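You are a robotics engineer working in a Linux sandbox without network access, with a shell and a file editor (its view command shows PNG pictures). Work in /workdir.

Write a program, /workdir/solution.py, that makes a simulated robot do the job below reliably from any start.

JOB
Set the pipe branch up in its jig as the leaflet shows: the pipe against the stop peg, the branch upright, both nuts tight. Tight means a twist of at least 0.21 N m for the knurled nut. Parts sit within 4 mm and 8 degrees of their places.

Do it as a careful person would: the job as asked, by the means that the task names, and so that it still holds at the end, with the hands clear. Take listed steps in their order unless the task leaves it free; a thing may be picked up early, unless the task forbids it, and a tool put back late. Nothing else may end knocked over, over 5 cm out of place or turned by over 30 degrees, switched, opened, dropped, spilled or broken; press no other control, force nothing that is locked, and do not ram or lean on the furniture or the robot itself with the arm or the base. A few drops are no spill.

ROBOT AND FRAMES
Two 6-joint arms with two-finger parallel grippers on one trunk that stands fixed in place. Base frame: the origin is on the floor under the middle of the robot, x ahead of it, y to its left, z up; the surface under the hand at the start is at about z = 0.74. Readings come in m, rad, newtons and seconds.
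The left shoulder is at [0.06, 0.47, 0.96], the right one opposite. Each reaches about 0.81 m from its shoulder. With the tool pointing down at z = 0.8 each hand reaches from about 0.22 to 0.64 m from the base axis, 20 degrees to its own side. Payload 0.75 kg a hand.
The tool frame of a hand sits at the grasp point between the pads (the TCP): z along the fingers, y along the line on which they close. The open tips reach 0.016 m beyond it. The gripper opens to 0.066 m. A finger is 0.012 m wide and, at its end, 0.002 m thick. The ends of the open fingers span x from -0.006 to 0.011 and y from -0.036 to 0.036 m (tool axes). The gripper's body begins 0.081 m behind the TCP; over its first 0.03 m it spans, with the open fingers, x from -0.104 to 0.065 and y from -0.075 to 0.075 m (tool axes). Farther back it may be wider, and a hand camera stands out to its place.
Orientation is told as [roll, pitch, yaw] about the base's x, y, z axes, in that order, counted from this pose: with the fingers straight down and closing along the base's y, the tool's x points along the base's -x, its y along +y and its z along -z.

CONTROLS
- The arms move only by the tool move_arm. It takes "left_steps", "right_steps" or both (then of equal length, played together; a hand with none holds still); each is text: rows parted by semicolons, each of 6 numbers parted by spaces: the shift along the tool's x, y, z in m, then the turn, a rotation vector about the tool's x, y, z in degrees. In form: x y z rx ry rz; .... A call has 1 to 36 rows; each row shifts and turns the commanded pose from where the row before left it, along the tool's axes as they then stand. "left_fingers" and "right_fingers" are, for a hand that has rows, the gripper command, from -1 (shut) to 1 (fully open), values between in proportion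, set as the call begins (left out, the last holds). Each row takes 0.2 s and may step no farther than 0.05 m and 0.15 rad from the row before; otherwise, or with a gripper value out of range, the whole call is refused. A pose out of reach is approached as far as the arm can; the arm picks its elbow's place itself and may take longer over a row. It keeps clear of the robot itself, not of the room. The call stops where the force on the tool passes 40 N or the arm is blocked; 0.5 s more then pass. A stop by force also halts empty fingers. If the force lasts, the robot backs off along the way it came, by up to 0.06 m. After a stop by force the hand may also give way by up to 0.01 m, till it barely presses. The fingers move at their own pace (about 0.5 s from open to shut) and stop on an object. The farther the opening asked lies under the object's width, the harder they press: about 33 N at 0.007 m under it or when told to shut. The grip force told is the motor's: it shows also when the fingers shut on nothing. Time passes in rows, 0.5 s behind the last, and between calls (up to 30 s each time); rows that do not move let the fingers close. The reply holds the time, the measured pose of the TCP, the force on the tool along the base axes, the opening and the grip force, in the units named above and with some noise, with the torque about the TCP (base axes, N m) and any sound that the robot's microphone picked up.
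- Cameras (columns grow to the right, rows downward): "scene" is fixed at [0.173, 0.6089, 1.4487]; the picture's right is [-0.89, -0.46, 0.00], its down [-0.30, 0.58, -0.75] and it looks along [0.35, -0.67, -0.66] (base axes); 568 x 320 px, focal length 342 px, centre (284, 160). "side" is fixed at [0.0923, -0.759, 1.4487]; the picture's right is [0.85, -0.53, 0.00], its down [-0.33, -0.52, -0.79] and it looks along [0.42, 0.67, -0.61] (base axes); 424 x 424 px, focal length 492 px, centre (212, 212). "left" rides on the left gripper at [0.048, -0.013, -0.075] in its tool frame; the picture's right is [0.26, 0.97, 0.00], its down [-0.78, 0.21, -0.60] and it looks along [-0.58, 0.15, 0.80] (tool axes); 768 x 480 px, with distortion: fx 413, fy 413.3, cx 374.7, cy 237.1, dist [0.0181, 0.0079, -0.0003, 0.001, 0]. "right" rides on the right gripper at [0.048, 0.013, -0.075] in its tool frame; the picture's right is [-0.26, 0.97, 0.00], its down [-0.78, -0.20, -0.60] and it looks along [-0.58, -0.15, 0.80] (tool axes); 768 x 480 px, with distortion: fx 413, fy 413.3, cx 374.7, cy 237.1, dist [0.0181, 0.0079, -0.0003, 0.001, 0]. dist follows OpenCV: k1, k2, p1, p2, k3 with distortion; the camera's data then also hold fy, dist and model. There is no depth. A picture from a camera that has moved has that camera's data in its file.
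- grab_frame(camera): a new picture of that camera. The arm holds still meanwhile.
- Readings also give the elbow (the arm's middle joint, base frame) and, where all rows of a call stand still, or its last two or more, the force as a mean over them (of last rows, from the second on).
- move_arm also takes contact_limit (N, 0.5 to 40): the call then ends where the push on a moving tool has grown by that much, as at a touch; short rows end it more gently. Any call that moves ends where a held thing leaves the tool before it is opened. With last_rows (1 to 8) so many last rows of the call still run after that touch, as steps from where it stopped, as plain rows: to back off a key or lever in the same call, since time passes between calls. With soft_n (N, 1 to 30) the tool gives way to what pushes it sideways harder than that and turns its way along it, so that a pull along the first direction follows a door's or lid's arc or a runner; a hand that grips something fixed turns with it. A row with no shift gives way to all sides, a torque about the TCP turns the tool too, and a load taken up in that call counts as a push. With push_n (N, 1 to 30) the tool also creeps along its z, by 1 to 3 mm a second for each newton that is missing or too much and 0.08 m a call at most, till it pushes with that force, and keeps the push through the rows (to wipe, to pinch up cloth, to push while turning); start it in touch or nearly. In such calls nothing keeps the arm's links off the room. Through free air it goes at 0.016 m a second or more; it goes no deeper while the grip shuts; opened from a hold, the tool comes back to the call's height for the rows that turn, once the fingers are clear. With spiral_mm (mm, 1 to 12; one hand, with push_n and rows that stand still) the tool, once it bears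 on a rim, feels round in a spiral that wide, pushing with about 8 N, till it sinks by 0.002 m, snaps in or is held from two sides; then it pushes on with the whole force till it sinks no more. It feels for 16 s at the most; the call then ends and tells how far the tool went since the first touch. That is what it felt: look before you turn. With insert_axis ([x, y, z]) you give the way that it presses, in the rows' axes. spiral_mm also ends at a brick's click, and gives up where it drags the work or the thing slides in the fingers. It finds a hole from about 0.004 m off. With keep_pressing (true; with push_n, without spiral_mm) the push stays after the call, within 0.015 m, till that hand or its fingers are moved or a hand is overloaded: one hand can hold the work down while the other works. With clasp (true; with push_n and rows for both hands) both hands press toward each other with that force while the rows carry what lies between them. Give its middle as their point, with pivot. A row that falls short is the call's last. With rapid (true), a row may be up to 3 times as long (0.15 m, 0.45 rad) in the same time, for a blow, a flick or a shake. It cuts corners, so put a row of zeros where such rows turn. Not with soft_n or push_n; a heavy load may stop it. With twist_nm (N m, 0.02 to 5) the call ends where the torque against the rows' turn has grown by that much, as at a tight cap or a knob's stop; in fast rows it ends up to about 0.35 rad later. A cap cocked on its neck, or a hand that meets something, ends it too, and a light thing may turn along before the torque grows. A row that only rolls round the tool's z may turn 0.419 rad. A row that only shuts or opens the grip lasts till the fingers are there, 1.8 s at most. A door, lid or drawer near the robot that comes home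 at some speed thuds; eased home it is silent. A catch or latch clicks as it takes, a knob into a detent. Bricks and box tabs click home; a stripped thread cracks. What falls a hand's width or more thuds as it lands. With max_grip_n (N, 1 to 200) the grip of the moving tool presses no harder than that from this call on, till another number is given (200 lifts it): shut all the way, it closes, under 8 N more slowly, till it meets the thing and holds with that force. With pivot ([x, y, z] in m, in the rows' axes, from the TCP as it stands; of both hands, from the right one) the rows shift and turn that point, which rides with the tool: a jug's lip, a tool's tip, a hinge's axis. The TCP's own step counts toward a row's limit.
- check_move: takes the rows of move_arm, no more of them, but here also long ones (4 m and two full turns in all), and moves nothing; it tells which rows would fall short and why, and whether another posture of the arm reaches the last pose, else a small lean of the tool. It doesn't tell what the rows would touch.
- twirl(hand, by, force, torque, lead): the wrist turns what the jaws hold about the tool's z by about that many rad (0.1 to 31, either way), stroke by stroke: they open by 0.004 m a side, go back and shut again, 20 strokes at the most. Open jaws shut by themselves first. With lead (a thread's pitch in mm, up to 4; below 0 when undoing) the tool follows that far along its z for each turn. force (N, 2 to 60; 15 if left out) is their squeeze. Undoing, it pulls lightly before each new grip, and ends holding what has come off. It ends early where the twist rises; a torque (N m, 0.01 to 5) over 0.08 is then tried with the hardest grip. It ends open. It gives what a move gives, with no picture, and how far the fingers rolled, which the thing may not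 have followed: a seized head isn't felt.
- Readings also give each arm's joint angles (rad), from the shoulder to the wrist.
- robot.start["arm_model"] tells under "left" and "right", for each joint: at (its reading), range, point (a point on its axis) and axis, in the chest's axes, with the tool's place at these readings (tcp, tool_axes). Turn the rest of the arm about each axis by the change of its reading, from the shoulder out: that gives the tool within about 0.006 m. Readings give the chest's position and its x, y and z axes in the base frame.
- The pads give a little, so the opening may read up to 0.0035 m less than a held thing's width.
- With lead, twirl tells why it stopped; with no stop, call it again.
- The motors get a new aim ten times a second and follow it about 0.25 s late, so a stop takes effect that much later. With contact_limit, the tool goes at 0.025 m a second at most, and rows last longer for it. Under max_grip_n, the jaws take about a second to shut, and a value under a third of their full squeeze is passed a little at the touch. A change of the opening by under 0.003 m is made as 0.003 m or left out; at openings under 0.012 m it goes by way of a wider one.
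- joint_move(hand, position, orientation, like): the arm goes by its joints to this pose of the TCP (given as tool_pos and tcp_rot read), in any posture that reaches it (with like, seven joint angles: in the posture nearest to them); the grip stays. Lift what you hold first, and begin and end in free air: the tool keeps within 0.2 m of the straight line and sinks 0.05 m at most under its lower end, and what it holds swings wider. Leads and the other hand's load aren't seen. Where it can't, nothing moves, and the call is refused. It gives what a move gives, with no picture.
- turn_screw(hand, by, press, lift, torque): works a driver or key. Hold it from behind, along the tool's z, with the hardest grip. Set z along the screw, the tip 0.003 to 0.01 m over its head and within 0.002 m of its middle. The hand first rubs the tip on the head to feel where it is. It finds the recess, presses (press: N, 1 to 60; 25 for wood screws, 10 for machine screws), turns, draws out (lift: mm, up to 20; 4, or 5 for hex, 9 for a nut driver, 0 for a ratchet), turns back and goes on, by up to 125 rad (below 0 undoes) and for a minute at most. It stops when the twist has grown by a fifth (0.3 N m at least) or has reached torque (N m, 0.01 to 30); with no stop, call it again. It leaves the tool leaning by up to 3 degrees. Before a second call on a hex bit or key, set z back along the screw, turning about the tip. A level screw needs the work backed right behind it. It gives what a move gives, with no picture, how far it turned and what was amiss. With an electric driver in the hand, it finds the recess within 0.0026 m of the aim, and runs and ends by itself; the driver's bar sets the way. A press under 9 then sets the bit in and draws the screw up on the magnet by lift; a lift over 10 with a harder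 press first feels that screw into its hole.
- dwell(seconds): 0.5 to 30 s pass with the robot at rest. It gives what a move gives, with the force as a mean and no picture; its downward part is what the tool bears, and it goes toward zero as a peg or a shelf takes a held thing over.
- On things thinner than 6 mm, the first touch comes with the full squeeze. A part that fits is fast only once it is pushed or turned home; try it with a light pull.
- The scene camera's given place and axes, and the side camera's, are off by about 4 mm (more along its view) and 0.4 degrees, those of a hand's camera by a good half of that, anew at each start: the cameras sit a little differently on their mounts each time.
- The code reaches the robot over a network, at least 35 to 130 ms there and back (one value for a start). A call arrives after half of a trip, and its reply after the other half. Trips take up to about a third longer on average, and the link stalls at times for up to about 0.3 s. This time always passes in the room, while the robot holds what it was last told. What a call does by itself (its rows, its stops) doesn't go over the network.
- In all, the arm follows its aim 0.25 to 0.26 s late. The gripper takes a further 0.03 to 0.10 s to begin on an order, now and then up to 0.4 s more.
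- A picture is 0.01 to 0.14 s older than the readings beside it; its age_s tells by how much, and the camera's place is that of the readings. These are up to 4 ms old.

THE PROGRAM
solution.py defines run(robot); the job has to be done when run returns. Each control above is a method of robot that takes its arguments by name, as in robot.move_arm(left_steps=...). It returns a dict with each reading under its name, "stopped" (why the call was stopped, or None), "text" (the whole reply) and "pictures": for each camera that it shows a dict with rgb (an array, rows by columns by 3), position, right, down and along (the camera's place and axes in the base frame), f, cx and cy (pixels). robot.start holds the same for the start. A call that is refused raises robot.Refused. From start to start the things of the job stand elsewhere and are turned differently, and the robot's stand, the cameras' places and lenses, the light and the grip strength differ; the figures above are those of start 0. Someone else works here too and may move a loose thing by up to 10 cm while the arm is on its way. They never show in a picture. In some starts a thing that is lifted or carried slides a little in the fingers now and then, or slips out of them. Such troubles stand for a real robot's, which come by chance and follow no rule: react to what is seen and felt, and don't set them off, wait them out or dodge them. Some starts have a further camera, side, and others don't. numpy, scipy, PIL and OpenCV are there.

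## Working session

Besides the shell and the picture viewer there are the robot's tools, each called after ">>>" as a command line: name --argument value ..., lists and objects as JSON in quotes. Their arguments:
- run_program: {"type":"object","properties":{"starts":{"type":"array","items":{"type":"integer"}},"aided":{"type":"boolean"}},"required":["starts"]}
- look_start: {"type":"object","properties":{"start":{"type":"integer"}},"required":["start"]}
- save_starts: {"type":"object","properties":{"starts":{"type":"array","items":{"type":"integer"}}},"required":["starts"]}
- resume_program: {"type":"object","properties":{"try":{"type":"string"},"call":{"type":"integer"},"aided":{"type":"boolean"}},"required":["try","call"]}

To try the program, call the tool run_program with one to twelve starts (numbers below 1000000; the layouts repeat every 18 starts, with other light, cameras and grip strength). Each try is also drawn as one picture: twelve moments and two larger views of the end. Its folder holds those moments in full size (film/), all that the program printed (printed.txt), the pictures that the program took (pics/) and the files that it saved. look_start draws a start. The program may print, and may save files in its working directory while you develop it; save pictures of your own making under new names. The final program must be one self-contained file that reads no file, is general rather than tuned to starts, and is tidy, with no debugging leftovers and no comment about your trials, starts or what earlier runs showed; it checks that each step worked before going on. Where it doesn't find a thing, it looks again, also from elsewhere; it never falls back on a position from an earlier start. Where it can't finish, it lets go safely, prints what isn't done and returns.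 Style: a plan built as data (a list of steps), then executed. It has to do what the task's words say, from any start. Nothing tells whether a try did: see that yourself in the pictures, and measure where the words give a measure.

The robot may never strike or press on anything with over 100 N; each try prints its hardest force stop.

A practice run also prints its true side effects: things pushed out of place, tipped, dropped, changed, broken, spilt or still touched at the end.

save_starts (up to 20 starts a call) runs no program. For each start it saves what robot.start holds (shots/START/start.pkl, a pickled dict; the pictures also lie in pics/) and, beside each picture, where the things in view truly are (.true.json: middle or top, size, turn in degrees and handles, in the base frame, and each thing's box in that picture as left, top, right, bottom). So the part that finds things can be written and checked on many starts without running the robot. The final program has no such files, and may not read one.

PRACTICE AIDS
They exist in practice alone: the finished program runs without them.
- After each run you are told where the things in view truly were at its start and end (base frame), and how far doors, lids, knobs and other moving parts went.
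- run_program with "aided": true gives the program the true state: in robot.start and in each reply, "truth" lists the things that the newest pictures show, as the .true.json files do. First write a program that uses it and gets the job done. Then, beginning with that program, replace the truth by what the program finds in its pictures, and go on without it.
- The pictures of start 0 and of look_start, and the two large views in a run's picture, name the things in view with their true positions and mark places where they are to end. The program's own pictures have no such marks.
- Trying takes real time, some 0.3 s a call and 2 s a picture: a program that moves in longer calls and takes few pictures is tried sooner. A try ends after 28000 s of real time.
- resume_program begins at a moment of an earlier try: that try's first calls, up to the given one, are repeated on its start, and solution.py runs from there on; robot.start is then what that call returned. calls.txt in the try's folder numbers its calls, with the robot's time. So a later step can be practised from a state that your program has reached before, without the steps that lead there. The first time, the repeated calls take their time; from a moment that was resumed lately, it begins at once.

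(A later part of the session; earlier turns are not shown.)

```bash
cd /workdir; cat src/00_head* src/10_shapes* src/18_hand* src/20_things*
```

```text
"""Set the pipe branch up in its jig.

Lengths are in metres (drawings in millimetres), angles in radians, poses are
4 x 4 matrices in the base frame unless a name says otherwise.
"""
from contextlib import suppress
from dataclasses import dataclass
from functools import cached_property, partial
from itertools import product, takewhile

import cv2
import numpy as np
from scipy.spatial import ConvexHull
from scipy.spatial.transform import Rotation

MM = 0.001
DEG = np.pi / 180
UP = np.array([0.0, 0.0, 1.0])


# ---------------------------------------------------------------- poses

def pose(rot=None, pos=(0, 0, 0)):
    out = np.eye(4)
    if rot is not None:
        out[:3, :3] = rot
    out[:3, 3] = pos
    return out


def shift(x=0.0, y=0.0, z=0.0):
    return pose(pos=(x, y, z))


def turn(vector):
    return pose(cv2.Rodrigues(np.asarray(vector, float))[0])


def rot_x(angle):
    return turn((angle, 0, 0))


def rot_y(angle):
    return turn((0, angle, 0))


def rot_z(angle):
    return turn((0, 0, angle))


def about(point, angle):
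    """A turn about the upright through a point."""
    return shift(*point) @ rot_z(angle) @ shift(*-point)


def inverse(a):
    return pose(a[:3, :3].T, -a[:3, :3].T @ a[:3, 3])


def carry(a, points):
    return np.asarray(points, float) @ a[:3, :3].T + a[:3, 3]


def nudge(step):
    """The pose of a small step: three shifts, then a rotation vector."""
    return shift(*step[:3]) @ turn(step[3:])


def step_of(a):
    return np.r_[a[:3, 3], Rotation.from_matrix(a[:3, :3]).as_rotvec()]


def adjoint(a):
    """Takes a small step in the frame a to the same motion in a's parent frame."""
    out = np.zeros((6, 6))
    out[:3, :3] = out[3:, 3:] = a[:3, :3]
    out[:3, 3:] = np.cross(a[:3, 3], a[:3, :3].T).T
    return out


def some(points, count):
    """At most so many of the points, always the same ones."""
    return np.random.default_rng(0).permutation(points)[:count]


def unit(v):
    return v / np.maximum(np.linalg.norm(v, axis=-1, keepdims=True), 1e-12)


def wrap(angle, period=2 * np.pi):
    return (angle + period / 2) % period - period / 2


def lean(a):
    """How far the z axis of a pose leans from the vertical."""
    return np.arccos(np.clip(a[2, 2], -1, 1))


def heading(a):
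    return np.arctan2(a[1, 0] - a[0, 1], a[0, 0] + a[1, 1])


# ---------------------------------------------------------------- solids

def polygon_distance(corners, points):
    """Signed distance of plane points from a polygon, below zero inside."""
    a, side = corners, np.roll(corners, -1, 0) - corners
    dx, dy = points[:, :1] - a[:, 0], points[:, 1:] - a[:, 1]
    t = np.clip((dx * side[:, 0] + dy * side[:, 1]) / (side ** 2).sum(1), 0, 1)
    gap = np.hypot(dx - t * side[:, 0], dy - t * side[:, 1]).min(1)
    crossed = ((dy >= 0) != (dy >= side[:, 1])) & ((dx * side[:, 1] < dy * side[:, 0]) == (side[:, 1] > 0))
    return np.where(crossed.sum(1) % 2 == 1, -gap, gap)


def line_points(a, b):
    count = int(np.linalg.norm(b - a) / MM + 0.63) + 1
    return a + np.outer((np.arange(count) + 0.5) / count, b - a), np.tile(unit(b - a), (count, 1))


def loop_points(place, radius):
    """Points and tangents of the closed curve place(angle)."""
    count = int(2 * np.pi * radius / (0.7 * MM)) + 6
    angle = np.arange(count) * 2 * np.pi / count
    return place(angle), unit(place(angle + 0.01) - place(angle - 0.01))


def ring_points(radius, z):
    return loop_points(lambda a: np.c_[radius * np.cos(a), radius * np.sin(a), z + 0 * a], radius)


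class Lathe:
    """A profile of (radius, height) corners, listed anticlockwise, turned about z."""

    def __init__(self, profile, at=np.eye(4), rings=None):
        self.profile, self.at = np.array(profile, float) * MM, at
        self.rings = range(len(profile)) if rings is None else rings
        radius, z = self.profile[:, 0].max(), self.profile[:, 1]
        self.box = np.array([[-radius, -radius, z.min()], [radius, radius, z.max()]])
        self.section = self.profile.copy()
        self.section[self.profile[:, 0] == 0, 0] = -radius

    def distance(self, p):
        return polygon_distance(self.section, np.c_[np.hypot(p[:, 0], p[:, 1]), p[:, 2]])

    def creases(self):
        return [ring_points(*self.profile[k]) for k in self.rings if self.profile[k, 0] > 0]

    def outlines(self, eye):
        out = []
        for (r0, z0), (r1, z1) in zip(self.profile, np.roll(self.profile, -1, 0)):
            if z1 - z0 < 1.9 * MM or r0 == 0:
                continue
            cosine = (r0 + (r1 - r0) * (eye[2] - z0) / (z1 - z0)) / max(np.hypot(eye[0], eye[1]), 1e-9)
            if abs(cosine) < 0.95:
                for angle in np.arctan2(eye[1], eye[0]) + np.arccos(cosine) * np.array([-1, 1]):
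                    way = np.array([np.cos(angle), np.sin(angle), 0])
                    out.append(line_points(r0 * way + z0 * UP, r1 * way + z1 * UP))
        return out


class Prism:
    """A polygon in x and z, drawn out along y to both sides."""

    def __init__(self, corners, thickness, at=np.eye(4)):
        self.corners, self.half, self.at = np.array(corners, float) * MM, thickness * MM / 2, at
        self.box = np.insert([self.corners.min(0), self.corners.max(0)], 1, [-self.half, self.half], axis=1)

    def distance(self, p):
        flat, deep = polygon_distance(self.corners, p[:, ::2]), np.abs(p[:, 1]) - self.half
        return np.minimum(np.maximum(flat, deep), 0) + np.hypot(np.maximum(flat, 0), np.maximum(deep, 0))

    def creases(self):
        near, far = (np.insert(self.corners, 1, y, axis=1) for y in (-self.half, self.half))
        pairs = ((near, np.roll(near, -1, 0)), (far, np.roll(far, -1, 0)), (near, far))
        return [line_points(a, b) for starts, ends in pairs for a, b in zip(starts, ends)]

    def outlines(self, eye):
        return []


class Hull:
    """The convex hull of some corners; only the listed pairs of them count as edges."""

    def __init__(self, corners, edges=(), at=np.eye(4)):
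        self.corners, self.edges, self.at = np.array(corners, float) * MM, edges, at
        self.faces = np.unique(ConvexHull(self.corners).equations.round(7), axis=0)
        self.box = np.array([self.corners.min(0), self.corners.max(0)])

    def distance(self, p):
        return (p @ self.faces[:, :3].T + self.faces[:, 3]).max(1)

    def creases(self):
        return [line_points(self.corners[a], self.corners[b]) for a, b in self.edges]

    def outlines(self, eye):
        return []


def at_mm(x=0.0, y=0.0, z=0.0):
    return shift(x * MM, y * MM, z * MM)


def rod(radius, low, high, at=np.eye(4), rings=None):
    return Lathe([(0, low), (radius, low), (radius, high), (0, high)], at, rings)


def brick(x0, x1, y0, y1, z0, z1):
    return Prism([(x0, z0), (x1, z0), (x1, z1), (x0, z1)], y1 - y0, at_mm(y=(y0 + y1) / 2))


class Shape:
    """Solids less their bores, with the edges by which a camera knows them, true to within the roughness."""

    def __init__(self, solids, bores=(), curves=(), roughness=0.15, outlined=True):
        self.solids, self.bores, self.roughness, self.outlined = solids, bores, roughness * MM, outlined
        self.creases = list(curves) + [(carry(s.at, p), t @ s.at[:3, :3].T)
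                                       for s in (*solids, *bores) for p, t in s.creases()]
        corners = np.vstack([carry(s.at, list(product(*s.box.T))) for s in solids])
        self.box = np.array([corners.min(0), corners.max(0)])
        self.corners = np.array(list(product(*self.box.T)))
        self.middle = self.box.mean(0)
        self.radius = np.linalg.norm(self.box[1] - self.middle)

    def bored(self, p):
        """How deep points lie in a bore."""
        depth = np.full(len(p), -np.inf)
        for bore in self.bores:
            local = carry(inverse(bore.at), p)
            near = ((local > bore.box[0] - MM) & (local < bore.box[1] + MM)).all(1)
            if near.any():
                inside = bore.box[1, 0] - np.hypot(local[near, 0], local[near, 1])
                depth[near] = np.maximum(depth[near], inside)
        return depth

    def distance(self, p):
        whole = np.min([s.distance(carry(inverse(s.at), p)) for s in self.solids], axis=0)
        return np.maximum(whole, self.bored(p))

    def lattice(self, step, margin=0.0):
        """Points on a grid through the shape's box, and their distances from the shape."""
        low, high = self.box[0] - margin, self.box[1] + margin
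        axes = [np.linspace(a, b, int((b - a) / step) + 2) for a, b in zip(low, high)]
        points = np.stack(np.meshgrid(*axes), -1).reshape(-1, 3)
        return points, np.concatenate([self.distance(p) for p in np.array_split(points, len(points) // 20000 + 1)])

    @cached_property
    def skin(self):
        points, distance = self.lattice(2 * MM)
        return points[(distance < 0.3 * MM) & (distance > -2 * MM)]

    @cached_property
    def halo(self):
        points, distance = self.lattice(4 * MM, 12 * MM)
        return points[(distance > 7 * MM) & (distance < 12 * MM)]

    def edges(self, eye):
        """Points, tangents and the number of the edge that each belongs to."""
        edges = self.creases + [(carry(s.at, p), t @ s.at[:3, :3].T) for s in self.solids if self.outlined
                                for p, t in s.outlines(carry(inverse(s.at), eye))]
        number = np.concatenate([np.full(len(p), k) for k, (p, _) in enumerate(edges)])
        return np.vstack([p for p, _ in edges]), np.vstack([t for _, t in edges]), number

    def hides(self, points, eye):
        """Which points the shape hides from the eye."""
        hidden = np.zeros(len(points), bool)
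        share = np.r_[0.01, 0.03, np.linspace(0.06, 0.97, 12)]
        for solid in self.solids:
            back = inverse(solid.at)
            start = carry(back, points)
            way = carry(back, eye) - start + 1e-12
            low, high = (solid.box[0] - start) / way, (solid.box[1] - start) / way
            enter = np.maximum(np.minimum(low, high).max(1), 0)
            leave = np.minimum(np.maximum(low, high).min(1), 1)
            rays = np.flatnonzero((leave > enter + 0.002) & ~hidden)
            if len(rays):
                t = enter[rays, None] + (leave - enter)[rays, None] * share
                probe = (start[rays, None] + t[..., None] * way[rays, None]).reshape(-1, 3)
                inside = solid.distance(probe) < -0.12 * MM
                if self.bores and inside.any():
                    inside[inside] = self.bored(carry(solid.at, probe[inside])) < -0.12 * MM
                hidden[rays] = inside.reshape(t.shape).any(1)
        return hidden


# ---------------------------------------------------------------- the hand

WIDEST = 66 * MM
PINCH = at_mm(3.0, 0, 9.5)      # the middle of what the pads grip, in the tool frame
TIP = at_mm(4.2, 0, 15.8)       # the end of the shut fingers


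def finger_tips(opening):
    """The ends of both fingers, with the edges that the hand's camera sees sharply."""
    corners = [(9.2, 0, 15.8), (-0.8, 0, 15.8), (9.2, 1.7, 15.8), (-0.8, 1.7, 15.8),
               (17, 4.4, -25), (17, 20.7, -25), (-15.2, 4, -25), (-15.2, 20.7, -25)]
    return Shape([Hull([(x, side * (y + opening / MM / 2 - 0.1), z) for x, y, z in corners],
                       [(0, 1), (0, 4), (2, 5), (1, 6)]) for side in (1, -1)])


def finger_hulls(opening):
    """Convex solids that together enclose both fingers."""
    wedge = [(x, y, 15.8) for x in (9.2, -0.8) for y in (0, 1.7)] + list(product((19.9, -20.5), (5.7, 27.7), [-40]))
    knuckle = [(18.3 + 10.3 * np.cos(a), y, -49.6 + 10.3 * np.sin(a))
               for a in np.arange(12) * np.pi / 6 for y in (5.8, 26)]
    root = list(product((-26, 21), (6, 26), (-40, -80)))
    return [Hull([(x, side * (y + opening / MM / 2), z) for x, y, z in corners])
            for side in (1, -1) for corners in (wedge, knuckle, root)]


def box_points(xs, ys, zs, step):
    points, distance = Shape([brick(*xs, *ys, *zs)]).lattice(step * MM)
    return points[distance > -0.1 * MM]


def finger_points(opening):
    """Points on the ends of both fingers."""
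    points = []
    for back in (0, 4, 8, 14, 20, 28, 36, 46, 56, 66, 78):
        share = min(back / 56, 1)
        for x, y, side in product(np.linspace(-4 - 17 * share, 9.5 + 17 * share, 3 + back // 14),
                                  (5 * share, 2 + 26 * share), (1, -1)):
            points.append((x, side * (y + opening / MM / 2), 16 - back))
    return np.array(points) * MM


# The gripper's rail, camera, bracket and wrist.
HAND_POINTS = np.vstack([box_points((-31, 28), (-75, 75), (-105, -77), 19),
                         box_points((28, 66), (-36, 36), (-105, -70), 18),
                         box_points((-104, -50), (-22, 22), (-135, -88), 23),
                         box_points((-35, 35), (-35, 35), (-200, -130), 35)])


# ---------------------------------------------------------------- the jig and its parts
# The world frame lies on the table under the middle of the clamped pipe, with the pipe along y.

PLATE_TOP = 16
DOWEL_X, DOWEL_Y = 36.15, 98
STUD_X, STUD_Y, STUD_TOP = 36.15, 60, PLATE_TOP + 91.1
HEEL_X, HEEL_TOP = 68.1, PLATE_TOP + 62.4
PEG_Y = -128.55
PIPE_RADIUS = 21.2
PIPE_AXIS = PLATE_TOP + 41.9


def jig_shape():
    def on_plate(x, y):
        return at_mm(x, y, PLATE_TOP)

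    solids = [brick(-58, 85.8, -154.9, 154.9, 0, PLATE_TOP)]
    dowel = [(0, 0), (3.8, 0), (3.8, 11.7), (2.65, 15.1), (0, 15.1)]
    stud = [(0, 0), (3.8, 0), (3.8, 89.5), (3.1, 91.1), (0, 91.1)]
    heel = [(0, 0), (7.85, 0), (7.85, 62.3), (3, 62.3), (3, 73.7), (1.5, 76), (0, 76)]
    for end in (-1, 1):
        solids += [Lathe(stud, on_plate(STUD_X, end * STUD_Y), rings=[1, 3]),
                   Lathe(heel, on_plate(HEEL_X, end * STUD_Y), rings=[1, 2, 5])]
        for side in (-1, 1):
            solids += [Lathe(dowel, on_plate(side * DOWEL_X, end * DOWEL_Y), rings=[1, 3]),
                       rod(5.2, 0, 1.3, on_plate(13.9 + side * 59.9, end * 142.9), rings=[2])]
    return Shape(solids, [rod(5.9, 0, PLATE_TOP, at_mm(y=PEG_Y), rings=[2])])


def vee_shape():
    half = [(46.1, 0), (46.1, 9.7), (26.15, 9.7), (26.15, 34), (22.1, 34)]
    outline = half + [(0, 11.9)] + [(-x, z) for x, z in half[::-1]]
    return Shape([Prism(outline, 24)], [rod(4.3, 0, 9.7, at_mm(x)) for x in (-DOWEL_X, DOWEL_X)])


def strap_shape():
    return Shape([brick(-45.2, 45.2, -10.9, 10.9, 0, 9.7)],
                 [rod(4.55, 0, 9.7, at_mm(2.5)), rod(3.5, 0, 9.7, at_mm(34.4))])


def cut_curve(radius, pipe_radius, pipe_axis):
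    """Where an upright cylinder meets the top of a pipe that lies along x at that height."""
    r, big = radius * MM, pipe_radius * MM
    return loop_points(lambda a: np.c_[r * np.cos(a), r * np.sin(a),
                                       pipe_axis * MM + np.sqrt(big ** 2 - (r * np.sin(a)) ** 2)], r)


ALONG_X = rot_y(np.pi / 2)
PIPE_HOLE = Shape([rod(PIPE_RADIUS, -120, 120, ALONG_X, rings=[])], curves=[cut_curve(10, PIPE_RADIUS, 0)],
                  outlined=False)


def pipe_shape():
    mouths = [ring_points(19 * MM, end * 120 * MM) for end in (-1, 1)]
    curves = [(carry(ALONG_X, p), carry(ALONG_X, t)) for p, t in mouths] + PIPE_HOLE.creases
    return Shape([rod(PIPE_RADIUS, -120, 120, ALONG_X)], curves=curves)


def saddle_shape():
    profile = [(7.9, 0), (16.9, 0), (16.9, 29.3), (16.2, 30), (11.55, 30), (10.85, 29.3), (10.85, 16.3), (7.9, 16.3)]
    mouth = rod(21.6, -20, 20, at_mm(z=-13.75) @ ALONG_X, rings=[])
    return Shape([Lathe(profile, rings=[2, 5, 7])], [mouth], [cut_curve(16.9, 21.8, -13.75)])


def flange_shape():
    profile = [(10.9, 0), (16, 0), (16, 8), (28.85, 8), (28.85, 18), (7.8, 18), (7.8, 12), (10.9, 12)]
    return Shape([Lathe(profile)], [rod(2.8, 8, 18, rot_z(a * DEG) @ at_mm(22.25)) for a in (45, 135, 225, 315)])


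def peg_shape():
    profile = [(0, 0), (4.2, 0), (5.8, 1.6), (5.8, 14.2), (7.96, 14.2), (7.96, 61), (7.06, 61.9), (0, 61.9)]
    return Shape([Lathe(profile, rings=[1, 2, 4, 6])])


def branch_shape():
    profile = [(7.9, 0), (9.3, 0), (10.5, 1.3), (10.5, 58.7), (9.3, 60), (7.9, 60)]
    return Shape([Lathe(profile, rings=[0, 2, 3, 4, 5])])


def nut_shape():
    profile = [(4.22, 0), (7.7, 0), (7.7, 6.25), (15.05, 6.25), (15.05, 15.3), (14.05, 16.15), (4.22, 16.15)]
    return Shape([Lathe(profile, rings=[0, 1, 2, 3, 5, 6])], roughness=0.3)


JIG = jig_shape()


def turns(count):
    return np.array([rot_z(2 * np.pi * k / count) for k in range(count)])


class Kind:
    """A kind of part, with its mass in kg.

    twins: the turns that leave it as it was; lookalikes: those that change only its details.
    rests: the ways in which it can lie, the usual one first.
    pinches: (frame whose y is the closing line, width in mm, cost), one for each set of twins.
    """

    def __init__(self, name, shape, tint, mass, twins, rests, pinches, lookalikes=turns(1)):
        self.name, self.shape, self.tint, self.mass = name, shape, tint, mass
        self.twins, self.lookalikes, self.round = twins, lookalikes, len(twins) > 12
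        self.rests = [shift(z=-carry(r, shape.skin)[:, 2].min()) @ r for r in rests]
        ways = [rot_y(angle) @ inverse(PINCH) for angle in np.arange(0, 360, 7.5) * DEG]
        grips = [(frame @ way, width * MM, cost) for frame, width, cost in pinches for way in ways
                 if shape.radius < 0.07 or shape.distance(carry(frame @ way, HAND_POINTS)).min() > 12 * MM]
        self.grips, self.widths, self.costs = (np.array(column) for column in zip(*grips))

    def misfit(self, a, b):
        """The distance and the angle between two poses, twins counting as the same."""
        distance = np.linalg.norm(carry(a, self.shape.middle) - carry(b, self.shape.middle))
        between = inverse(a) @ b @ self.twins
        cosine = between[:, 2, 2] if self.round else (np.trace(between, axis1=1, axis2=2) - 2) / 2
        return distance, np.arccos(np.clip(cosine.max(), -1, 1))


def across(places, width, headings=(0,), spin=rot_z):
    """Pinches at these places, each (x, z, cost), closing at these headings in degrees."""
    return [(at_mm(x, 0, z) @ spin(angle * DEG), width, cost) for x, z, cost in places for angle in headings]


UPRIGHT, ON_SIDE, ON_HEAD = np.eye(4), rot_x(np.pi / 2), rot_x(np.pi)
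ROLLS = np.array([rot_x(angle * DEG) for angle in range(0, 360, 20)])

VEE = Kind("vee block", vee_shape(), "orange", 0.31, turns(2), [UPRIGHT, ON_SIDE, ON_HEAD],
           across([(0, 24, 0)], 52, [90]) + across([(17, 15, 0.3), (-17, 15, 0.3), (0, 10, 0.6)], 24))
PEG = Kind("stop peg", peg_shape(), "red", 0.085, turns(24), [UPRIGHT, ON_SIDE, ON_HEAD],
           across([(0, 42, 0), (0, 52, 0.3), (0, 57, 1.5), (3, 42, 3), (-3, 42, 3)], 16))
PIPE = Kind("pipe", pipe_shape(), "grey", 0.52, turns(2), [UPRIGHT],
            across([(0, 0, 0), (12, 0, 1), (-12, 0, 1)], 42, range(0, 180, 10), rot_x), ROLLS)
SADDLE = Kind("saddle", saddle_shape(), "dark", 0.1, turns(2), [UPRIGHT, ON_SIDE, ON_HEAD],
              across([(0, 18.5, 0), (0, 22.5, 0.5)], 34, range(0, 180, 15)), turns(12)[:6])
STRAP = Kind("strap", strap_shape(), "dark", 0.14, turns(1), [UPRIGHT],
             across([(x, z, abs(x) / 60 + (z - 8) / 3) for x in (-22, -8, 8, 22) for z in (8, 9.5, 11)], 22, (0, 180)),
             turns(2))
NUT = Kind("nut", nut_shape(), "brass", 0.06, turns(24), [UPRIGHT, ON_HEAD, ON_SIDE],
           across([(0, 11, 0.3), (0, 13, 0), (0, 6, 3)], 30))
BRANCH = Kind("branch pipe", branch_shape(), "dark", 0.07, turns(24), [UPRIGHT, ON_SIDE],
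              across([(0, 40, 0), (0, 50, 0.3), (0, 55, 1.5), (2, 40, 3), (-2, 40, 3)], 21))
FLANGE = Kind("flange", flange_shape(), "light", 0.2, turns(4), [UPRIGHT, ON_HEAD, ON_SIDE],
              across([(0, 13, 0), (0, 15, 0.4), (0, 8, 3)], 58, range(0, 90, 15)), turns(24)[:6])
```

```bash
cd /workdir; cat src/25_belief* src/30_vision*
```

```text
# ---------------------------------------------------------------- what is believed

def doubt(millimetres, degrees, frame=np.eye(4)):
    """The covariance of a small step, told by its spreads in a frame."""
    sizes = np.r_[np.broadcast_to(millimetres, 3) * MM, np.broadcast_to(degrees, 3) * DEG]
    return adjoint(frame) @ np.diag(sizes ** 2) @ adjoint(frame).T


@dataclass(eq=False)
class Guess:
    """A pose, or six joint offsets, with its place in the belief."""
    value: np.ndarray
    index: slice


class Belief:
    """A Kalman filter over the small errors of all guesses.

    A measured step depends on them through links: pairs of a guess and a 6 x 6 matrix.
    """

    def __init__(self):
        self.guesses = []
        self.cov = np.zeros((0, 0))

    def add(self, value, spread):
        guess = Guess(value, slice(len(self.cov), len(self.cov) + 6))
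        self.guesses.append(guess)
        self.cov = np.pad(self.cov, (0, 6))
        self.fade(guess, 0, spread)
        return guess

    def fade(self, guess, kept, spread):
        """Keeps only a share of what is known of a guess's error, and adds new doubt."""
        self.cov[guess.index] *= kept
        self.cov[:, guess.index] *= kept
        self.cov[guess.index, guess.index] += spread

    def reset(self, guess, value, spread):
        guess.value = value
        self.fade(guess, 0, spread)

    def slope(self, links):
        out = np.zeros((6, len(self.cov)))
        for guess, matrix in links:
            out[:, guess.index] += matrix
        return out

    def spread(self, links):
        slope = self.slope(links)
        return slope @ self.cov @ slope.T

    def learn(self, links, info, pull):
        slope = self.slope(links)
        shared = self.cov @ slope.T
        gain = shared @ np.linalg.inv(np.eye(6) + info @ slope @ shared)
        change = gain @ pull
        self.cov = self.cov - gain @ info @ shared.T
        self.cov = (self.cov + self.cov.T) / 2
        for guess in self.guesses:
            step = change[guess.index]
            guess.value = guess.value + step if guess.value.ndim == 1 else guess.value @ nudge(step)

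# ---------------------------------------------------------------- pictures

class Picture:
    """One camera picture, with its lens."""

    def __init__(self, data):
        self.rgb = data["rgb"]
        self.size = np.array(self.rgb.shape[1::-1])
        self.focal = np.array([data["f"], data.get("fy", data["f"])])
        self.centre = np.array([data["cx"], data["cy"]])
        self.dist = np.array(data.get("dist", np.zeros(5)), float)
        axes = Rotation.from_matrix(np.array([data["right"], data["down"], data["along"]]).T)
        self.told = pose(axes.as_matrix(), data["position"])
        tone = cv2.GaussianBlur(100 * np.sqrt((self.rgb.astype(np.float32) + 12) / 255), (0, 0), 0.8)
        self.slopes = [cv2.Sobel(tone, cv2.CV_32F, *d, scale=1 / 8) for d in ((1, 0), (0, 1))]
        self.grain = float(np.median(np.linalg.norm(self.slopes[0][::4, ::4], axis=2))) + 0.05
        self.fingers = []
        self.open_view = np.ones(self.rgb.shape[:2], np.uint8)

    @cached_property
    def colours(self):
        """Log red and log blue against green, and log brightness."""
        log = np.log(cv2.GaussianBlur(self.rgb.astype(np.float32), (0, 0), 1.0) + 8)
        return np.dstack([log[..., 0] - log[..., 1], log[..., 2] - log[..., 1], log.mean(2)]).astype(np.float16)

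    def cover(self, hulls, seen_at):
        """Notes the hand's own fingers, convex solids whose frame lies at seen_at before the camera."""
        for hull in hulls:
            self.fingers.append(hull.faces @ inverse(seen_at))
            p = carry(seen_at, hull.corners)
            pixels = p[:, :2] / np.maximum(p[:, 2:], 3 * MM) * self.focal + self.centre
            cv2.fillConvexPoly(self.open_view, cv2.convexHull(np.rint(pixels).astype(np.int32)), 0)
        self.open_view = cv2.erode(self.open_view, np.ones((7, 7), np.uint8))

    def sees(self, p):
        """Which points in the camera's frame are in the picture and not behind a finger."""
        seen = self.shows(self.project(p))
        for faces in self.fingers:
            rate = p @ faces[:, :3].T + 1e-12
            reach = (0.6 * MM - faces[:, 3]) / rate
            enter = np.where(rate < 0, reach, 0).max(1)
            leave = np.where(rate > 0, reach, 1).min(1)
            seen &= enter > np.minimum(leave, 1)
        return seen

    def project(self, p):
        """Pixels of points in the camera's frame; far outside where they can't be seen."""
        depth = np.maximum(p[..., 2], 1e-4)
        x, y = p[..., 0] / depth, p[..., 1] / depth
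        k1, k2, p1, p2, k3 = self.dist
        r2 = np.minimum(x * x + y * y, 3)
        gain = 1 + r2 * (k1 + r2 * (k2 + r2 * k3))
        u = x * gain + 2 * p1 * x * y + p2 * (r2 + 2 * x * x)
        v = y * gain + 2 * p2 * x * y + p1 * (r2 + 2 * y * y)
        return np.where(p[..., 2:] > 0.01, np.stack([u, v], -1) * self.focal + self.centre, -1e4)

    def shows(self, pixels, border=3):
        return ((pixels > border) & (pixels < self.size - 1 - border)).all(-1)

    def edge_strength(self, pixels, normals, offsets):
        """How clearly the picture has an edge across each normal, at these offsets along it."""
        across = along = 0
        tangents = normals[:, ::-1] * [1, -1]
        for aside in (-1.3, 0, 1.3):
            at = (pixels + aside * tangents)[:, None] + offsets[:, None] * normals[:, None]
            gx, gy = (cv2.remap(s, at.astype(np.float32), None, cv2.INTER_LINEAR) for s in self.slopes)
            across = across + gx * normals[:, None, :1] + gy * normals[:, None, 1:]
            along = along + gx * tangents[:, None, :1] + gy * tangents[:, None, 1:]
        across, along = (np.linalg.norm(g, axis=2) / (3 * self.grain) for g in (across, along))
        return across, across ** 2 / (across ** 2 + 5 * along ** 2 + 1e-6)


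@dataclass
class Trace:
    """The visible edge points of a shape in a picture."""
    points: np.ndarray
    pixels: np.ndarray
    normals: np.ndarray
    edge: np.ndarray
    slope: np.ndarray       # pixels along the normal for a small step of the shape in its own frame


def trace(picture, shape, seen_at, screens=(), spacing=4.0):
    """seen_at is the shape's pose in the camera's frame; screens are (shape, pose) that may hide it."""
    eye = inverse(seen_at)[:3, 3]
    points, tangents, edge = shape.edges(eye)
    pixels = picture.project(carry(seen_at, points))
    way = (picture.project(carry(seen_at, points + tangents * 1e-4)) - pixels) * 10
    length = np.linalg.norm(way, axis=1)
    keep = picture.shows(pixels) & (length > 0.2)
    count = np.floor(np.cumsum(np.where(keep, length, 0)) / spacing)
    keep = np.flatnonzero(keep & (np.diff(count, prepend=-1) > 0))
    keep = keep[picture.sees(carry(seen_at, points[keep])) & (shape.bored(points[keep]) < 0.1 * MM)]
    keep = keep[~shape.hides(points[keep], eye)]
    nearer = points + 3 * MM * unit(eye - points)       # where two things touch, neither hides the other's edge
    for screen, at in screens:
        keep = keep[~screen.hides(carry(inverse(at) @ seen_at, nearer[keep]), inverse(at)[:3, 3])]
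    points, pixels, normals = points[keep], pixels[keep], unit(way[keep])[:, ::-1] * [1, -1]
    moved = picture.project(carry(seen_at, points[:, None] + 1e-5 * np.eye(3))) - pixels[:, None]
    pull = (moved * normals[:, None]).sum(2) / 1e-5
    return Trace(points, pixels, normals, edge[keep], np.c_[pull, np.cross(points, pull)])


def edge_peaks(picture, traced, reach):
    """The likeliest edges along each normal: their offsets and how much each counts."""
    offsets = np.arange(-reach - 1, reach + 1.1, 0.5)
    strength, aligned = picture.edge_strength(traced.pixels, traced.normals, offsets)
    before, here, after = strength[:, :-4], strength[:, 2:-2], strength[:, 4:]
    peak = (here >= strength[:, 1:-3]) & (here > strength[:, 3:-1]) & (here > before) & (here > after)
    offset = offsets[2:-2] + 0.5 * (before - after) / np.minimum(before + after - 2 * here, -1e-6)
    clear = np.maximum(here - 1, 0)
    weight = peak * aligned[:, 2:-2] * clear / (clear + 3)
    best = np.argsort(-weight, axis=1)[:, :min(6, 2 + reach // 3)]
    return np.take_along_axis(np.where(peak, offset, 0), best, 1), np.take_along_axis(weight, best, 1)


@dataclass
class Fit:
    """Where a shape lies in the camera's frame, and how well the picture tells it."""
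    at: np.ndarray
    step: np.ndarray        # the step from the guess, in the shape's frame
    info: np.ndarray        # information from the picture about that step, ...
    pull: np.ndarray        # ... and info times the step that the picture alone would take
    support: float          # mean weight of the edges found under the shape's edge points
    count: int
    score: float

    @property
    def good(self):
        return self.count >= 20 and self.support > 0.3

    @property
    def plain(self):
        return self.count >= 20 and self.support > 0.4


CLUTTER = 0.12      # the weight of the edges that chance puts near a point
PAR = 0.8           # what a point has to score to speak for a fit


def converge(slope, offset, weight, share, starts, widths):
    """Draws trial steps (in standard deviations) onto the edges through ever narrower windows."""
    steps = starts
    for width in widths:
        miss = offset - (steps @ slope.T)[..., None]
        near = weight * np.exp(-0.5 * (miss / width) ** 2)
        total = near.sum(2)
        aim = (near * offset).sum(2) / (total + 1e-9)
        trust = share * total / (total + CLUTTER) / width ** 2
        info = (slope.T * trust[:, None]) @ slope + np.eye(slope.shape[1])
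        steps = np.linalg.solve(info, ((trust * aim) @ slope)[..., None])[..., 0]
    score = (share * (np.log1p(total / CLUTTER) - PAR)).sum(1) - 0.5 * (steps ** 2).sum(1)
    best = score.argmax()
    return steps[best], trust[best], aim[best], total[best], score[best]


def trial_steps(slope, offset, weight, share, start, reach):
    """The most promising of many steps along the directions that move the outline most."""
    _, sizes, ways = np.linalg.svd(slope / np.sqrt(len(slope)), full_matrices=False)
    ways = ways[:4][sizes[:4] > 0.8]
    if not len(ways):
        return start[None]
    draws = np.random.default_rng(0).normal(size=(min(40 * 5 ** len(ways), 3000), len(ways)))
    steps = start + 1.2 * draws @ ways
    few = np.arange(0, len(slope), 1 + len(slope) // 250)
    width = np.clip(sizes[0] / 5, 1.2, 3)
    grid = np.arange(-reach - 8, reach + 9)
    near = weight[few, None] * np.exp(-0.5 * ((grid[:, None] - offset[few, None]) / width) ** 2)
    table = (share[few, None] * len(slope) / len(few)) * np.log1p(near.max(2) / (2 * CLUTTER))
    column = np.clip(np.rint(steps @ slope[few].T) - grid[0], 0, len(grid) - 1).astype(int)
    score = table[np.arange(len(few)), column].sum(1) - 0.5 * (steps ** 2).sum(1)
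    return np.vstack([start, steps[np.argsort(-score)[:11]]])


def fit(picture, shape, guess, spread, screens=(), start=np.zeros(6), rounds=3):
    """Fits a shape to the picture's edges.

    guess is its pose in the camera's frame and spread the covariance
    of the step that may be needed from there; the search begins at the step start.
    """
    values, vectors = np.linalg.eigh(spread)
    root = (vectors * np.sqrt(np.maximum(values, 0)))[:, values > 1e-14]
    step = np.linalg.pinv(root) @ start
    for number in range(rounds):
        at = guess @ nudge(root @ step)
        traces = trace(picture, shape, at, screens)
        if len(traces.edge) < 8:
            return Fit(guess, np.zeros(6), np.zeros((6, 6)), np.zeros(6), 0.0, 0, 0.0)
        slope = traces.slope @ root
        blur = np.percentile(np.linalg.norm(slope, axis=1), 80)
        fine = np.hypot(0.65, shape.roughness * np.median(np.linalg.norm(traces.slope[:, :3], axis=1)))
        reach = int(np.clip(3 * blur, 1, (42, 5, 1)[min(number, 2)]) + 4 * fine + 0.5)
        offset, weight = edge_peaks(picture, traces, reach)
        share = 1 / (1 + 0.08 * np.bincount(traces.edge)[traces.edge])
        starts, widths = step[None], [1.4 * fine, 1.15 * fine, fine, fine]
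        offset = offset + (slope @ step)[:, None]
        if number == 0:
            starts = trial_steps(slope, offset, weight, share, step, reach)
        if number < 2:
            widths = [w for w in (3.0, 2.4, 1.9, 1.5, 1.2) if widths[0] < w < min(blur + 0.5, reach / 4)] + widths
        step, trust, aim, found, score = converge(slope, offset, weight, share, starts, widths)
    weighted = traces.slope.T * trust
    return Fit(guess @ nudge(root @ step), root @ step, weighted @ traces.slope, weighted @ aim,
               float(np.minimum(found, 1).mean()), len(found), float(score))
```

```bash
cd /workdir; cat src/40_arm* src/45_view*
```

```text
# ---------------------------------------------------------------- the arms

UPPER_ARM, ELBOW_BEND, FOREARM, HAND = 0.30585, 11.227 * DEG, 0.3, 0.1998
SHOULDER = np.array([0.06, 0.47, 0.96])
TOOL_DOWN = pose(np.diag([-1.0, 1.0, -1.0]))
JOINTS_LOW = np.array([-0.9, -1.2, 0.52, -2.6, 0.17, -2.97])
JOINTS_HIGH = np.array([1.9, 1.19, 2.75, 2.6, 2.1, 2.97])
OFFSET_SPREAD = np.array([1.0, 0.6, 0.6, 2.5, 1.3, 4.5]) * DEG
SLACK = doubt(0.6, 0.15, at_mm(z=-100))
# Forces on the tool that the joints' friction alone does not explain: a light push, a firm one, and a block.
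LIGHT, FIRM, BLOCKED = 5.5, 16, np.array([24, 24, 12])
# Near full stretch a small move of the elbow needs the shoulder to turn back through its wide band of friction.
ALL_JOINTS, BUT_ELBOW = [0, 1, 2, 3, 4, 5], [0, 1, 3, 4, 5]


class Trouble(Exception):
    """Something did not go as planned."""


def burdens(q, mass):
    """Measures of how hard the arm's weight and a load of so many kg pull on the shoulder and on the elbow."""
    _, shoulder, elbow, forearm, wrist, _ = np.moveaxis(q, -1, 0)
    slope = shoulder + elbow
    upper, fore = UPPER_ARM * np.sin(shoulder + ELBOW_BEND), FOREARM * np.sin(slope)
    hand = HAND * (np.cos(wrist) * np.sin(slope) + np.sin(wrist) * np.cos(forearm) * np.cos(slope))
    return upper + 0.56 * fore + 0.19 * hand + 0.69 * mass * (upper + fore + hand), mass * (fore + hand)


def reserve(q, mass):
    """By how much more the shoulder's command may lead it in a lift before its motor has no more to give."""
    return 0.063 - 0.092 * burdens(q, mass)[0]


class Arm:
    """One arm. Its joints are told as they read, its poses as they truly are in the world."""

    def __init__(self, robot, name, belief, base):
        self.robot, self.name, self.belief, self.base = robot, name, belief, base
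        self.sign = 1 if name == "right" else -1
        self.shoulder = SHOULDER * [1, -self.sign, 1]
        self.offsets = belief.add(np.zeros(6), np.diag(OFFSET_SPREAD ** 2))
        self.slack = belief.add(np.eye(4), SLACK)
        self.joints = None
        self.read(robot.start)
        self.command, self.aim = self.joints, self.told      # what it was last told, in its joints and as a pose
        self.told_mount = inverse(self.told) @ Picture(robot.start["pictures"][name]).told
        self.mount = belief.add(self.told_mount, doubt([2, 2, 3.5], 0.25))
        self.wood = None            # the colour of the table in its camera
        self.calibrated = False
        self.load = None            # the part that the fingers hold, ...
        self.width = WIDEST         # ... and its width between them

    # kinematics

    def frames(self, q):
        """The frames of the six joints and of the tool, in the base frame."""
        s = self.sign
        waist = shift(*self.shoulder) @ rot_z(s * q[0])
        elbow = waist @ rot_y(q[1] + ELBOW_BEND) @ shift(z=UPPER_ARM) @ rot_y(q[2] - ELBOW_BEND - np.pi / 2)
        wrist = elbow @ shift(FOREARM) @ rot_x(s * q[3])
        tool = wrist @ rot_y(q[4]) @ rot_x(s * q[5]) @ shift(HAND) @ rot_y(np.pi / 2)
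        return waist, elbow, wrist, tool

    def forward(self, q):
        return self.frames(q)[-1]

    def jacobian(self, q):
        """The step of the tool, in its own frame, for a small turn of each joint."""
        waist, elbow, wrist, tool = self.frames(q)
        axes = ((waist, 5, self.sign), (waist, 4, 1), (elbow, 4, 1), (wrist, 3, self.sign), (wrist, 4, 1),
                (tool, 5, self.sign))
        return np.array([sign * adjoint(inverse(tool) @ frame)[:, k] for frame, k, sign in axes]).T

    def backward(self, tools):
        """The joints that put the tool at these poses in the base frame; NaN out of reach."""
        rot = tools[..., :3, :3]
        x, y, z = np.moveaxis(tools[..., :3, 3] - HAND * rot[..., 2] - self.shoulder, -1, 0)
        cosine = (x * x + y * y + z * z - UPPER_ARM ** 2 - FOREARM ** 2) / (2 * UPPER_ARM * FOREARM)
        bend = np.arccos(np.where(abs(cosine) <= 1, cosine, np.nan))
        waist = np.arctan2(y, x)
        upper = np.arctan2(np.hypot(x, y), z) - np.arctan2(FOREARM * np.sin(bend), UPPER_ARM + FOREARM * cosine)
        slope = upper + bend
        along = np.stack([np.sin(slope) * np.cos(waist), np.sin(slope) * np.sin(waist), np.cos(slope)], -1)
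        aside = np.stack([-np.sin(waist), np.cos(waist), 0 * waist], -1)
        n = np.stack([along, aside, np.cross(along, aside)], -2) @ rot
        return np.stack([self.sign * waist, upper - ELBOW_BEND, bend + ELBOW_BEND,
                         self.sign * np.arctan2(n[..., 1, 2], -n[..., 2, 2]), np.arccos(np.clip(n[..., 0, 2], -1, 1)),
                         self.sign * np.arctan2(n[..., 0, 1], -n[..., 0, 0])], -1)

    def joints_for(self, hands):
        return self.backward(inverse(self.base.value) @ hands @ inverse(self.slack.value)) - self.offsets.value

    def hand_at(self, joints):
        return self.base.value @ self.forward(joints + self.offsets.value) @ self.slack.value

    @property
    def hand(self):
        return self.hand_at(self.joints)

    def outwards(self, point):
        """The level way from the shoulder to a point of the world."""
        return (point - carry(self.base.value, self.shoulder)) * [1, 1, 0]

    def room(self, hands):
        """How far the joints stay inside their working range at these poses; below zero outside."""
        q = self.joints_for(hands)
        return np.nan_to_num(np.minimum(q - JOINTS_LOW, JOINTS_HIGH - q).min(-1), nan=-1)

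    @property
    def mass(self):
        return self.load.kind.mass if self.load else 0.0

    def leads(self, q):
        """How far each joint's command leads it while it turns down, and up, against friction and gravity."""
        shoulder, elbow = burdens(q, self.mass)
        return 1e-3 * np.array([[-3, -13 - 92 * shoulder, -14.5 - 27 * elbow, -3.5, -5, -3.5],
                                [3, 7 - 31 * shoulder, 0.5 - 27 * elbow, 4, 4, 4.5]])

    # readings

    def read(self, reply):
        key = self.name + "_"
        rot = Rotation.from_euler("xyz", reply[key + "tcp_rot"]).as_matrix()
        self.told = pose(rot, reply[key + "tool_pos"]) @ TOOL_DOWN
        self.opening = reply[key + "gripper_width"]
        self.force = np.array(reply[key + "force"])
        self.moment = np.array(reply[key + "moment"])
        self.arrive(np.delete(reply[key + "joint angles"], 2))

    @property
    def gripping(self):
        return -5 * MM < self.opening - self.width < 3 * MM

    def arrive(self, joints):
        """Takes on a new posture, in which less is known of the arm's slack."""
        if self.joints is not None:
            kept = np.exp(-np.sqrt(np.abs(joints - self.joints).max() / 0.3))
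            self.slack.value = nudge(kept * step_of(self.slack.value))
            self.belief.fade(self.slack, kept, (1 - kept ** 2) * SLACK)
        self.joints = joints

    # motion

    def send(self, path, fingers=None, **options):
        """Commands a path of joints, a row for each; returns why it was stopped, if it was."""
        if fingers is not None:
            options[self.name + "_fingers"] = float(np.clip(2 * fingers / WIDEST - 1, -1, 1))
        for first in range(0, len(path), 36):
            rows, aim = [], self.aim
            for command in path[first:first + 36]:
                step = step_of(inverse(aim) @ self.forward(command))
                row = np.r_[step[:3].round(4), (step[3:] / DEG).round(2)]
                aim = aim @ nudge(row * [1, 1, 1, DEG, DEG, DEG])
                rows.append(" ".join(f"{value:.4f}" for value in row))
            try:
                reply = self.robot.move_arm(**{self.name + "_steps": "; ".join(rows)}, **options)
            except self.robot.Refused as refusal:
                return str(refusal)
            stopped = self.accept(reply, command, aim)
            if stopped:
                self.settle()
                return stopped
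        return None

    def order(self, command):
        """Commands a nearby posture outright, free of the small errors that rows add up."""
        aim = self.forward(command)
        angles = Rotation.from_matrix((aim @ TOOL_DOWN)[:3, :3]).as_euler("xyz")
        reply = self.robot.joint_move(hand=self.name, position=aim[:3, 3].tolist(), orientation=angles.tolist(),
                                      like=np.insert(command, 2, 0).tolist())
        return self.accept(reply, command, aim)

    def accept(self, reply, command, aim):
        self.read(reply)
        stopped = reply["stopped"]
        if not stopped and ("out of reach" in reply["text"] or (self.told - aim)[2, 3] > 0.03):
            stopped = "it does not get where it is told to"
        self.command, self.aim = (self.joints, self.told) if stopped else (command, aim)
        return stopped

    def settle(self):
        """Gives the arm a known command that keeps it where it is."""
        with suppress(self.robot.Refused):
            self.order(self.joints + self.leads(self.joints).mean(0))

    def check(self, stopped):
        if stopped:
            raise Trouble(f"the {self.name} arm was stopped: {stopped}")

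    def move(self, path, **options):
        self.check(self.send(path, **options))

    def set_fingers(self, opening):
        self.move([self.command] * 4, fingers=opening)

    @property
    def lag(self):
        """From the tool to where it is commanded to be."""
        return (self.aim - self.told)[:3, 3]

    # long moves

    def commands_for(self, path):
        """The commands that lead the joints along a path."""
        if np.isnan(path).any():
            raise Trouble("the way is out of reach")
        commands = [self.command]
        lead, moved = self.command - self.joints, np.zeros(6)
        for before, joints in zip([self.joints, *path], path):
            moved = np.clip(moved + joints - before, -0.005, 0.005)
            down, up = self.leads(joints)
            lead = np.where(moved > 0.003, up, np.where(moved < -0.003, down, np.clip(lead, down, up)))
            commands.append(joints + lead)
        return np.array(commands)

    def rows_for(self, a, b, pace):
        step = step_of(inverse(self.forward(a)) @ self.forward(b))
        return max(np.linalg.norm(step[:3]) / pace, np.linalg.norm(step[3:]) / min(0.13, 6 * pace + 0.02),
                   np.abs(b - a).max() / 0.2, (a - b)[1] / max(2 * reserve(a - self.leads(a)[0], self.mass), 0.006))

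    def paced(self, path, pace):
        """Rows for a path of the joints that start and stop softly, at a pace in metres a row."""
        commands = self.commands_for(path)
        length = np.r_[0, np.cumsum([self.rows_for(a, b, pace) + 1e-6 for a, b in zip(commands, commands[1:])])]
        count = int(length[-1] + 2.7)
        steps = np.minimum(np.minimum(np.arange(1, count + 1), np.arange(count, 0, -1) - 0.3) / 2, 1)
        marks = np.cumsum(steps) / steps.sum() * length[-1]
        return np.array([np.interp(marks, length, column) for column in commands.T]).T

    def path_through(self, stops):
        """Straight in the joints from each posture to the next."""
        return np.vstack([np.linspace(a, b, int(np.abs(b - a).max() / 0.04) + 5)[1:]
                          for a, b in zip([self.joints, *stops], stops)])

    def swing(self, stops, **options):
        self.move(self.paced(self.path_through(stops), 0.035), **options)

    def glide(self, goal, pace=0.015):
        """Takes the hand straight to a pose."""
        start = self.hand
        step = step_of(inverse(start) @ goal)
        count = int(max(np.linalg.norm(step[:3]) / 0.004, np.linalg.norm(step[3:]) / 0.03)) + 1
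        hands = np.array([start @ nudge(step * (k + 1) / count) for k in range(count)])
        self.move(self.paced(self.joints_for(hands), pace))

    def lift(self, height, pace=0.01):
        goal = shift(z=height) @ self.hand
        for _ in range(3):
            self.glide(goal, pace)
            if (goal - self.hand)[2, 3] < 0.35 * height:
                return
        raise Trouble(f"the {self.name} arm cannot lift its load")

    def circle(self, hand, axis, first, last, fingers, pace=0.015, **options):
        """Sets the fingers, then takes a pose of the hand round an upright axis from one angle to another."""
        angles = np.linspace(first, last, int(abs(last - first) / 0.04) + 2)[1:]
        path = self.paced(self.joints_for(np.array([about(axis, angle) @ hand for angle in angles])), pace)
        return self.send(np.vstack([self.command, self.command, path]), fingers, **options)

    def hover(self, goal, height, aside=np.zeros(3)):
        """Takes the hand so far above and aside of a nearby pose that it can get there without the elbow."""
        joints = self.joints_for(goal) - self.dip(height) + self.turns_for(PINCH[:3, 3], aside)
        try:
            stopped = self.order(self.commands_for([joints])[-1])
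        except self.robot.Refused:
            stopped = self.send(self.paced([joints], 0.01))
        self.check(stopped)

    # small moves, of a point key that is given in the hand's frame

    def slope(self, key):
        """How the point shifts and the hand turns in the world for a small turn of each joint."""
        return adjoint(pose(self.hand[:3, :3]) @ shift(*-key)) @ self.jacobian(self.joints + self.offsets.value)

    def turns_for(self, key, way, twist=np.zeros(3), joints=BUT_ELBOW):
        """The turns of some joints that shift the point that way, and twist the hand as far as they can."""
        weights, turns = np.repeat([1, 0.03], 3), np.zeros(6)
        turns[joints] = np.linalg.lstsq(weights[:, None] * self.slope(key)[:, joints], weights * np.r_[way, twist])[0]
        return turns

    def dip(self, depth):
        """The turn of the shoulder that lowers the hand so far."""
        return np.eye(6)[1] * depth / np.hypot(*(self.told[:3, 3] - self.shoulder)[:2])

    def miss(self, goal, key, twisting=False):
        """How far the hand is aside of a pose and above it, and the turns that would leave only a dip to it."""
        hand = self.hand
        turns = self.turns_for(key, carry(goal, key) - carry(hand, key), step_of(goal @ inverse(hand))[3:] * twisting)
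        height, turns[1] = turns[1] / self.dip(1)[1], 0
        return np.linalg.norm(self.slope(key)[:2] @ turns), height, turns

    def inch(self, turns):
        """Turns the joints' command slowly."""
        step = self.jacobian(self.joints) @ turns
        count = int(max(np.linalg.norm(step[:3]) / (1.2 * MM), np.linalg.norm(step[3:]) / 0.006)) + 1
        self.move(np.linspace(self.command, self.command + turns, count + 1)[1:])

    def lower(self, depth, turns):
        """Dips the hand while other joints turn, first taking up what the shoulder's friction would swallow."""
        idle = (self.joints + self.leads(self.joints)[1] - self.command)[1] - 0.008
        self.inch(turns + self.dip(depth) + np.eye(6)[1] * max(idle, 0) * (depth > 0))

    def push(self, key, way, joints=BUT_ELBOW):
        self.inch(self.turns_for(key, way, joints=joints))

    def stir(self, key, radius):
        """Takes the command once round a level circle, and back to its middle."""
        angles = np.linspace(0, 2.5 * np.pi, 21)[1:]
        reach = radius * np.minimum(np.minimum(np.arange(1, 21), np.arange(19, -1, -1)) / 3, 1)
        self.move([self.command + self.turns_for(key, carry(rot_z(a), (r, 0, 0))) for r, a in zip(reach, angles)])

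    def creep(self, goal, key, within, above=0.0):
        """Lines the hand up over a pose and lowers it till it is so far above, in small steps."""
        for count in range(16):
            aside, height, turns = self.miss(goal, key, count < 2)
            height -= above
            if aside < within and height < within + 0.3 * above + 0.4 * MM:
                return
            if (np.r_[np.abs(self.force[:2]), self.force[2]] > BLOCKED).any():
                raise Trouble(f"something is in the way of the {self.name} hand")
            on_line = aside < 2 * within + 0.25 * height
            depth = np.clip(0.7 * height + 0.3 * MM, 0, 6 * MM) * on_line
            self.lower(depth, 0.85 * turns * (aside > 0.7 * within))


# ---------------------------------------------------------------- looking

FIT_TRUST = 0.4     # neighbouring edge points share their errors


class View:
    """A picture from a hand's camera, with the posture in which it was taken."""

    def __init__(self, arm, data):
        self.arm, self.opening = arm, arm.opening
        self.picture = Picture(data)
        self.joints = arm.backward(self.picture.told @ inverse(arm.told_mount))
        self.picture.cover(finger_hulls(arm.opening), inverse(arm.mount.value))
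        self.resume()

    def resume(self):
        """Makes this the view that the belief about the arm speaks of."""
        self.arm.arrive(self.joints)
        self.camera = self.arm.hand @ self.arm.mount.value
        return self

    def links(self, place):
        """How the errors of the arm make a thing at this place in the world seem to move."""
        arm, back = self.arm, inverse(place)
        joints = self.joints + arm.offsets.value
        tool = arm.base.value @ arm.forward(joints)
        return [(arm.base, -adjoint(back @ arm.base.value)),
                (arm.offsets, -adjoint(back @ tool) @ arm.jacobian(joints)),
                (arm.slack, -adjoint(back @ tool @ arm.slack.value)),
                (arm.mount, -adjoint(back @ self.camera))]

    def match(self, shape, seen_at, spread, screens=(), tries=1):
        """Fits a shape within a spread, from other starts too while the fit is poor."""
        back = inverse(self.camera)
        screens = [(other, back @ at) for other, at in screens]
        rng = np.random.default_rng(tries)
        best = fit(self.picture, shape, seen_at, spread, screens)
        for _ in range(tries - 1):
            if best.support > 0.5:
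                break
            start = rng.multivariate_normal(np.zeros(6), spread, check_valid="ignore")
            best = max(best, fit(self.picture, shape, seen_at, spread, screens, start), key=lambda f: f.score)
        return best

    def learn(self, links, found, plainly=False):
        if found.plain if plainly else found.good:
            self.arm.belief.learn(links, FIT_TRUST * found.info, FIT_TRUST * found.pull)
            self.camera = self.arm.hand @ self.arm.mount.value
        return found

    def check_mount(self):
        """Learns from the fingers' edges how the camera sits on the hand."""
        mount = self.arm.mount
        links = [(mount, -adjoint(mount.value))]
        hulls, self.picture.fingers = self.picture.fingers, []
        found = self.match(finger_tips(self.opening), inverse(mount.value), self.arm.belief.spread(links))
        self.picture.fingers = hulls
        return self.learn(links, found)

    def check_jig(self, screens=(), tries=1):
        """Learns from the jig where the camera is."""
        links = self.links(np.eye(4))
        return self.learn(links, self.match(JIG, inverse(self.camera), self.arm.belief.spread(links), screens, tries))

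    def discover_jig(self, start):
        """Moves the guesses by a first, long step to the jig, without growing surer of them."""
        belief = self.arm.belief
        unsure, links = belief.cov, self.links(np.eye(4))
        found = self.learn(links, fit(self.picture, JIG, inverse(self.camera), belief.spread(links), start=start))
        belief.cov = unsure
        return found

    def check_part(self, part, screens=(), tries=1):
        """Learns where a part is, on the table or in this hand."""
        if part is self.arm.load:
            seen_at = inverse(self.arm.mount.value) @ part.guess.value
            links = [(part.guess, np.eye(6)), (self.arm.mount, -adjoint(inverse(seen_at)))]
        else:
            seen_at = inverse(self.camera) @ part.at
            links = [(part.guess, np.eye(6)), *self.links(part.at)]
        found = self.match(part.kind.shape, seen_at, self.arm.belief.spread(links), screens, tries)
        return self.learn(links, found, plainly=part is self.arm.load)

    def try_pose(self, shape, at, spread, screens=()):
        """Fits a shape near a pose and learns nothing."""
        return self.match(shape, inverse(self.camera) @ at, spread + self.arm.belief.spread(self.links(at)), screens)
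```

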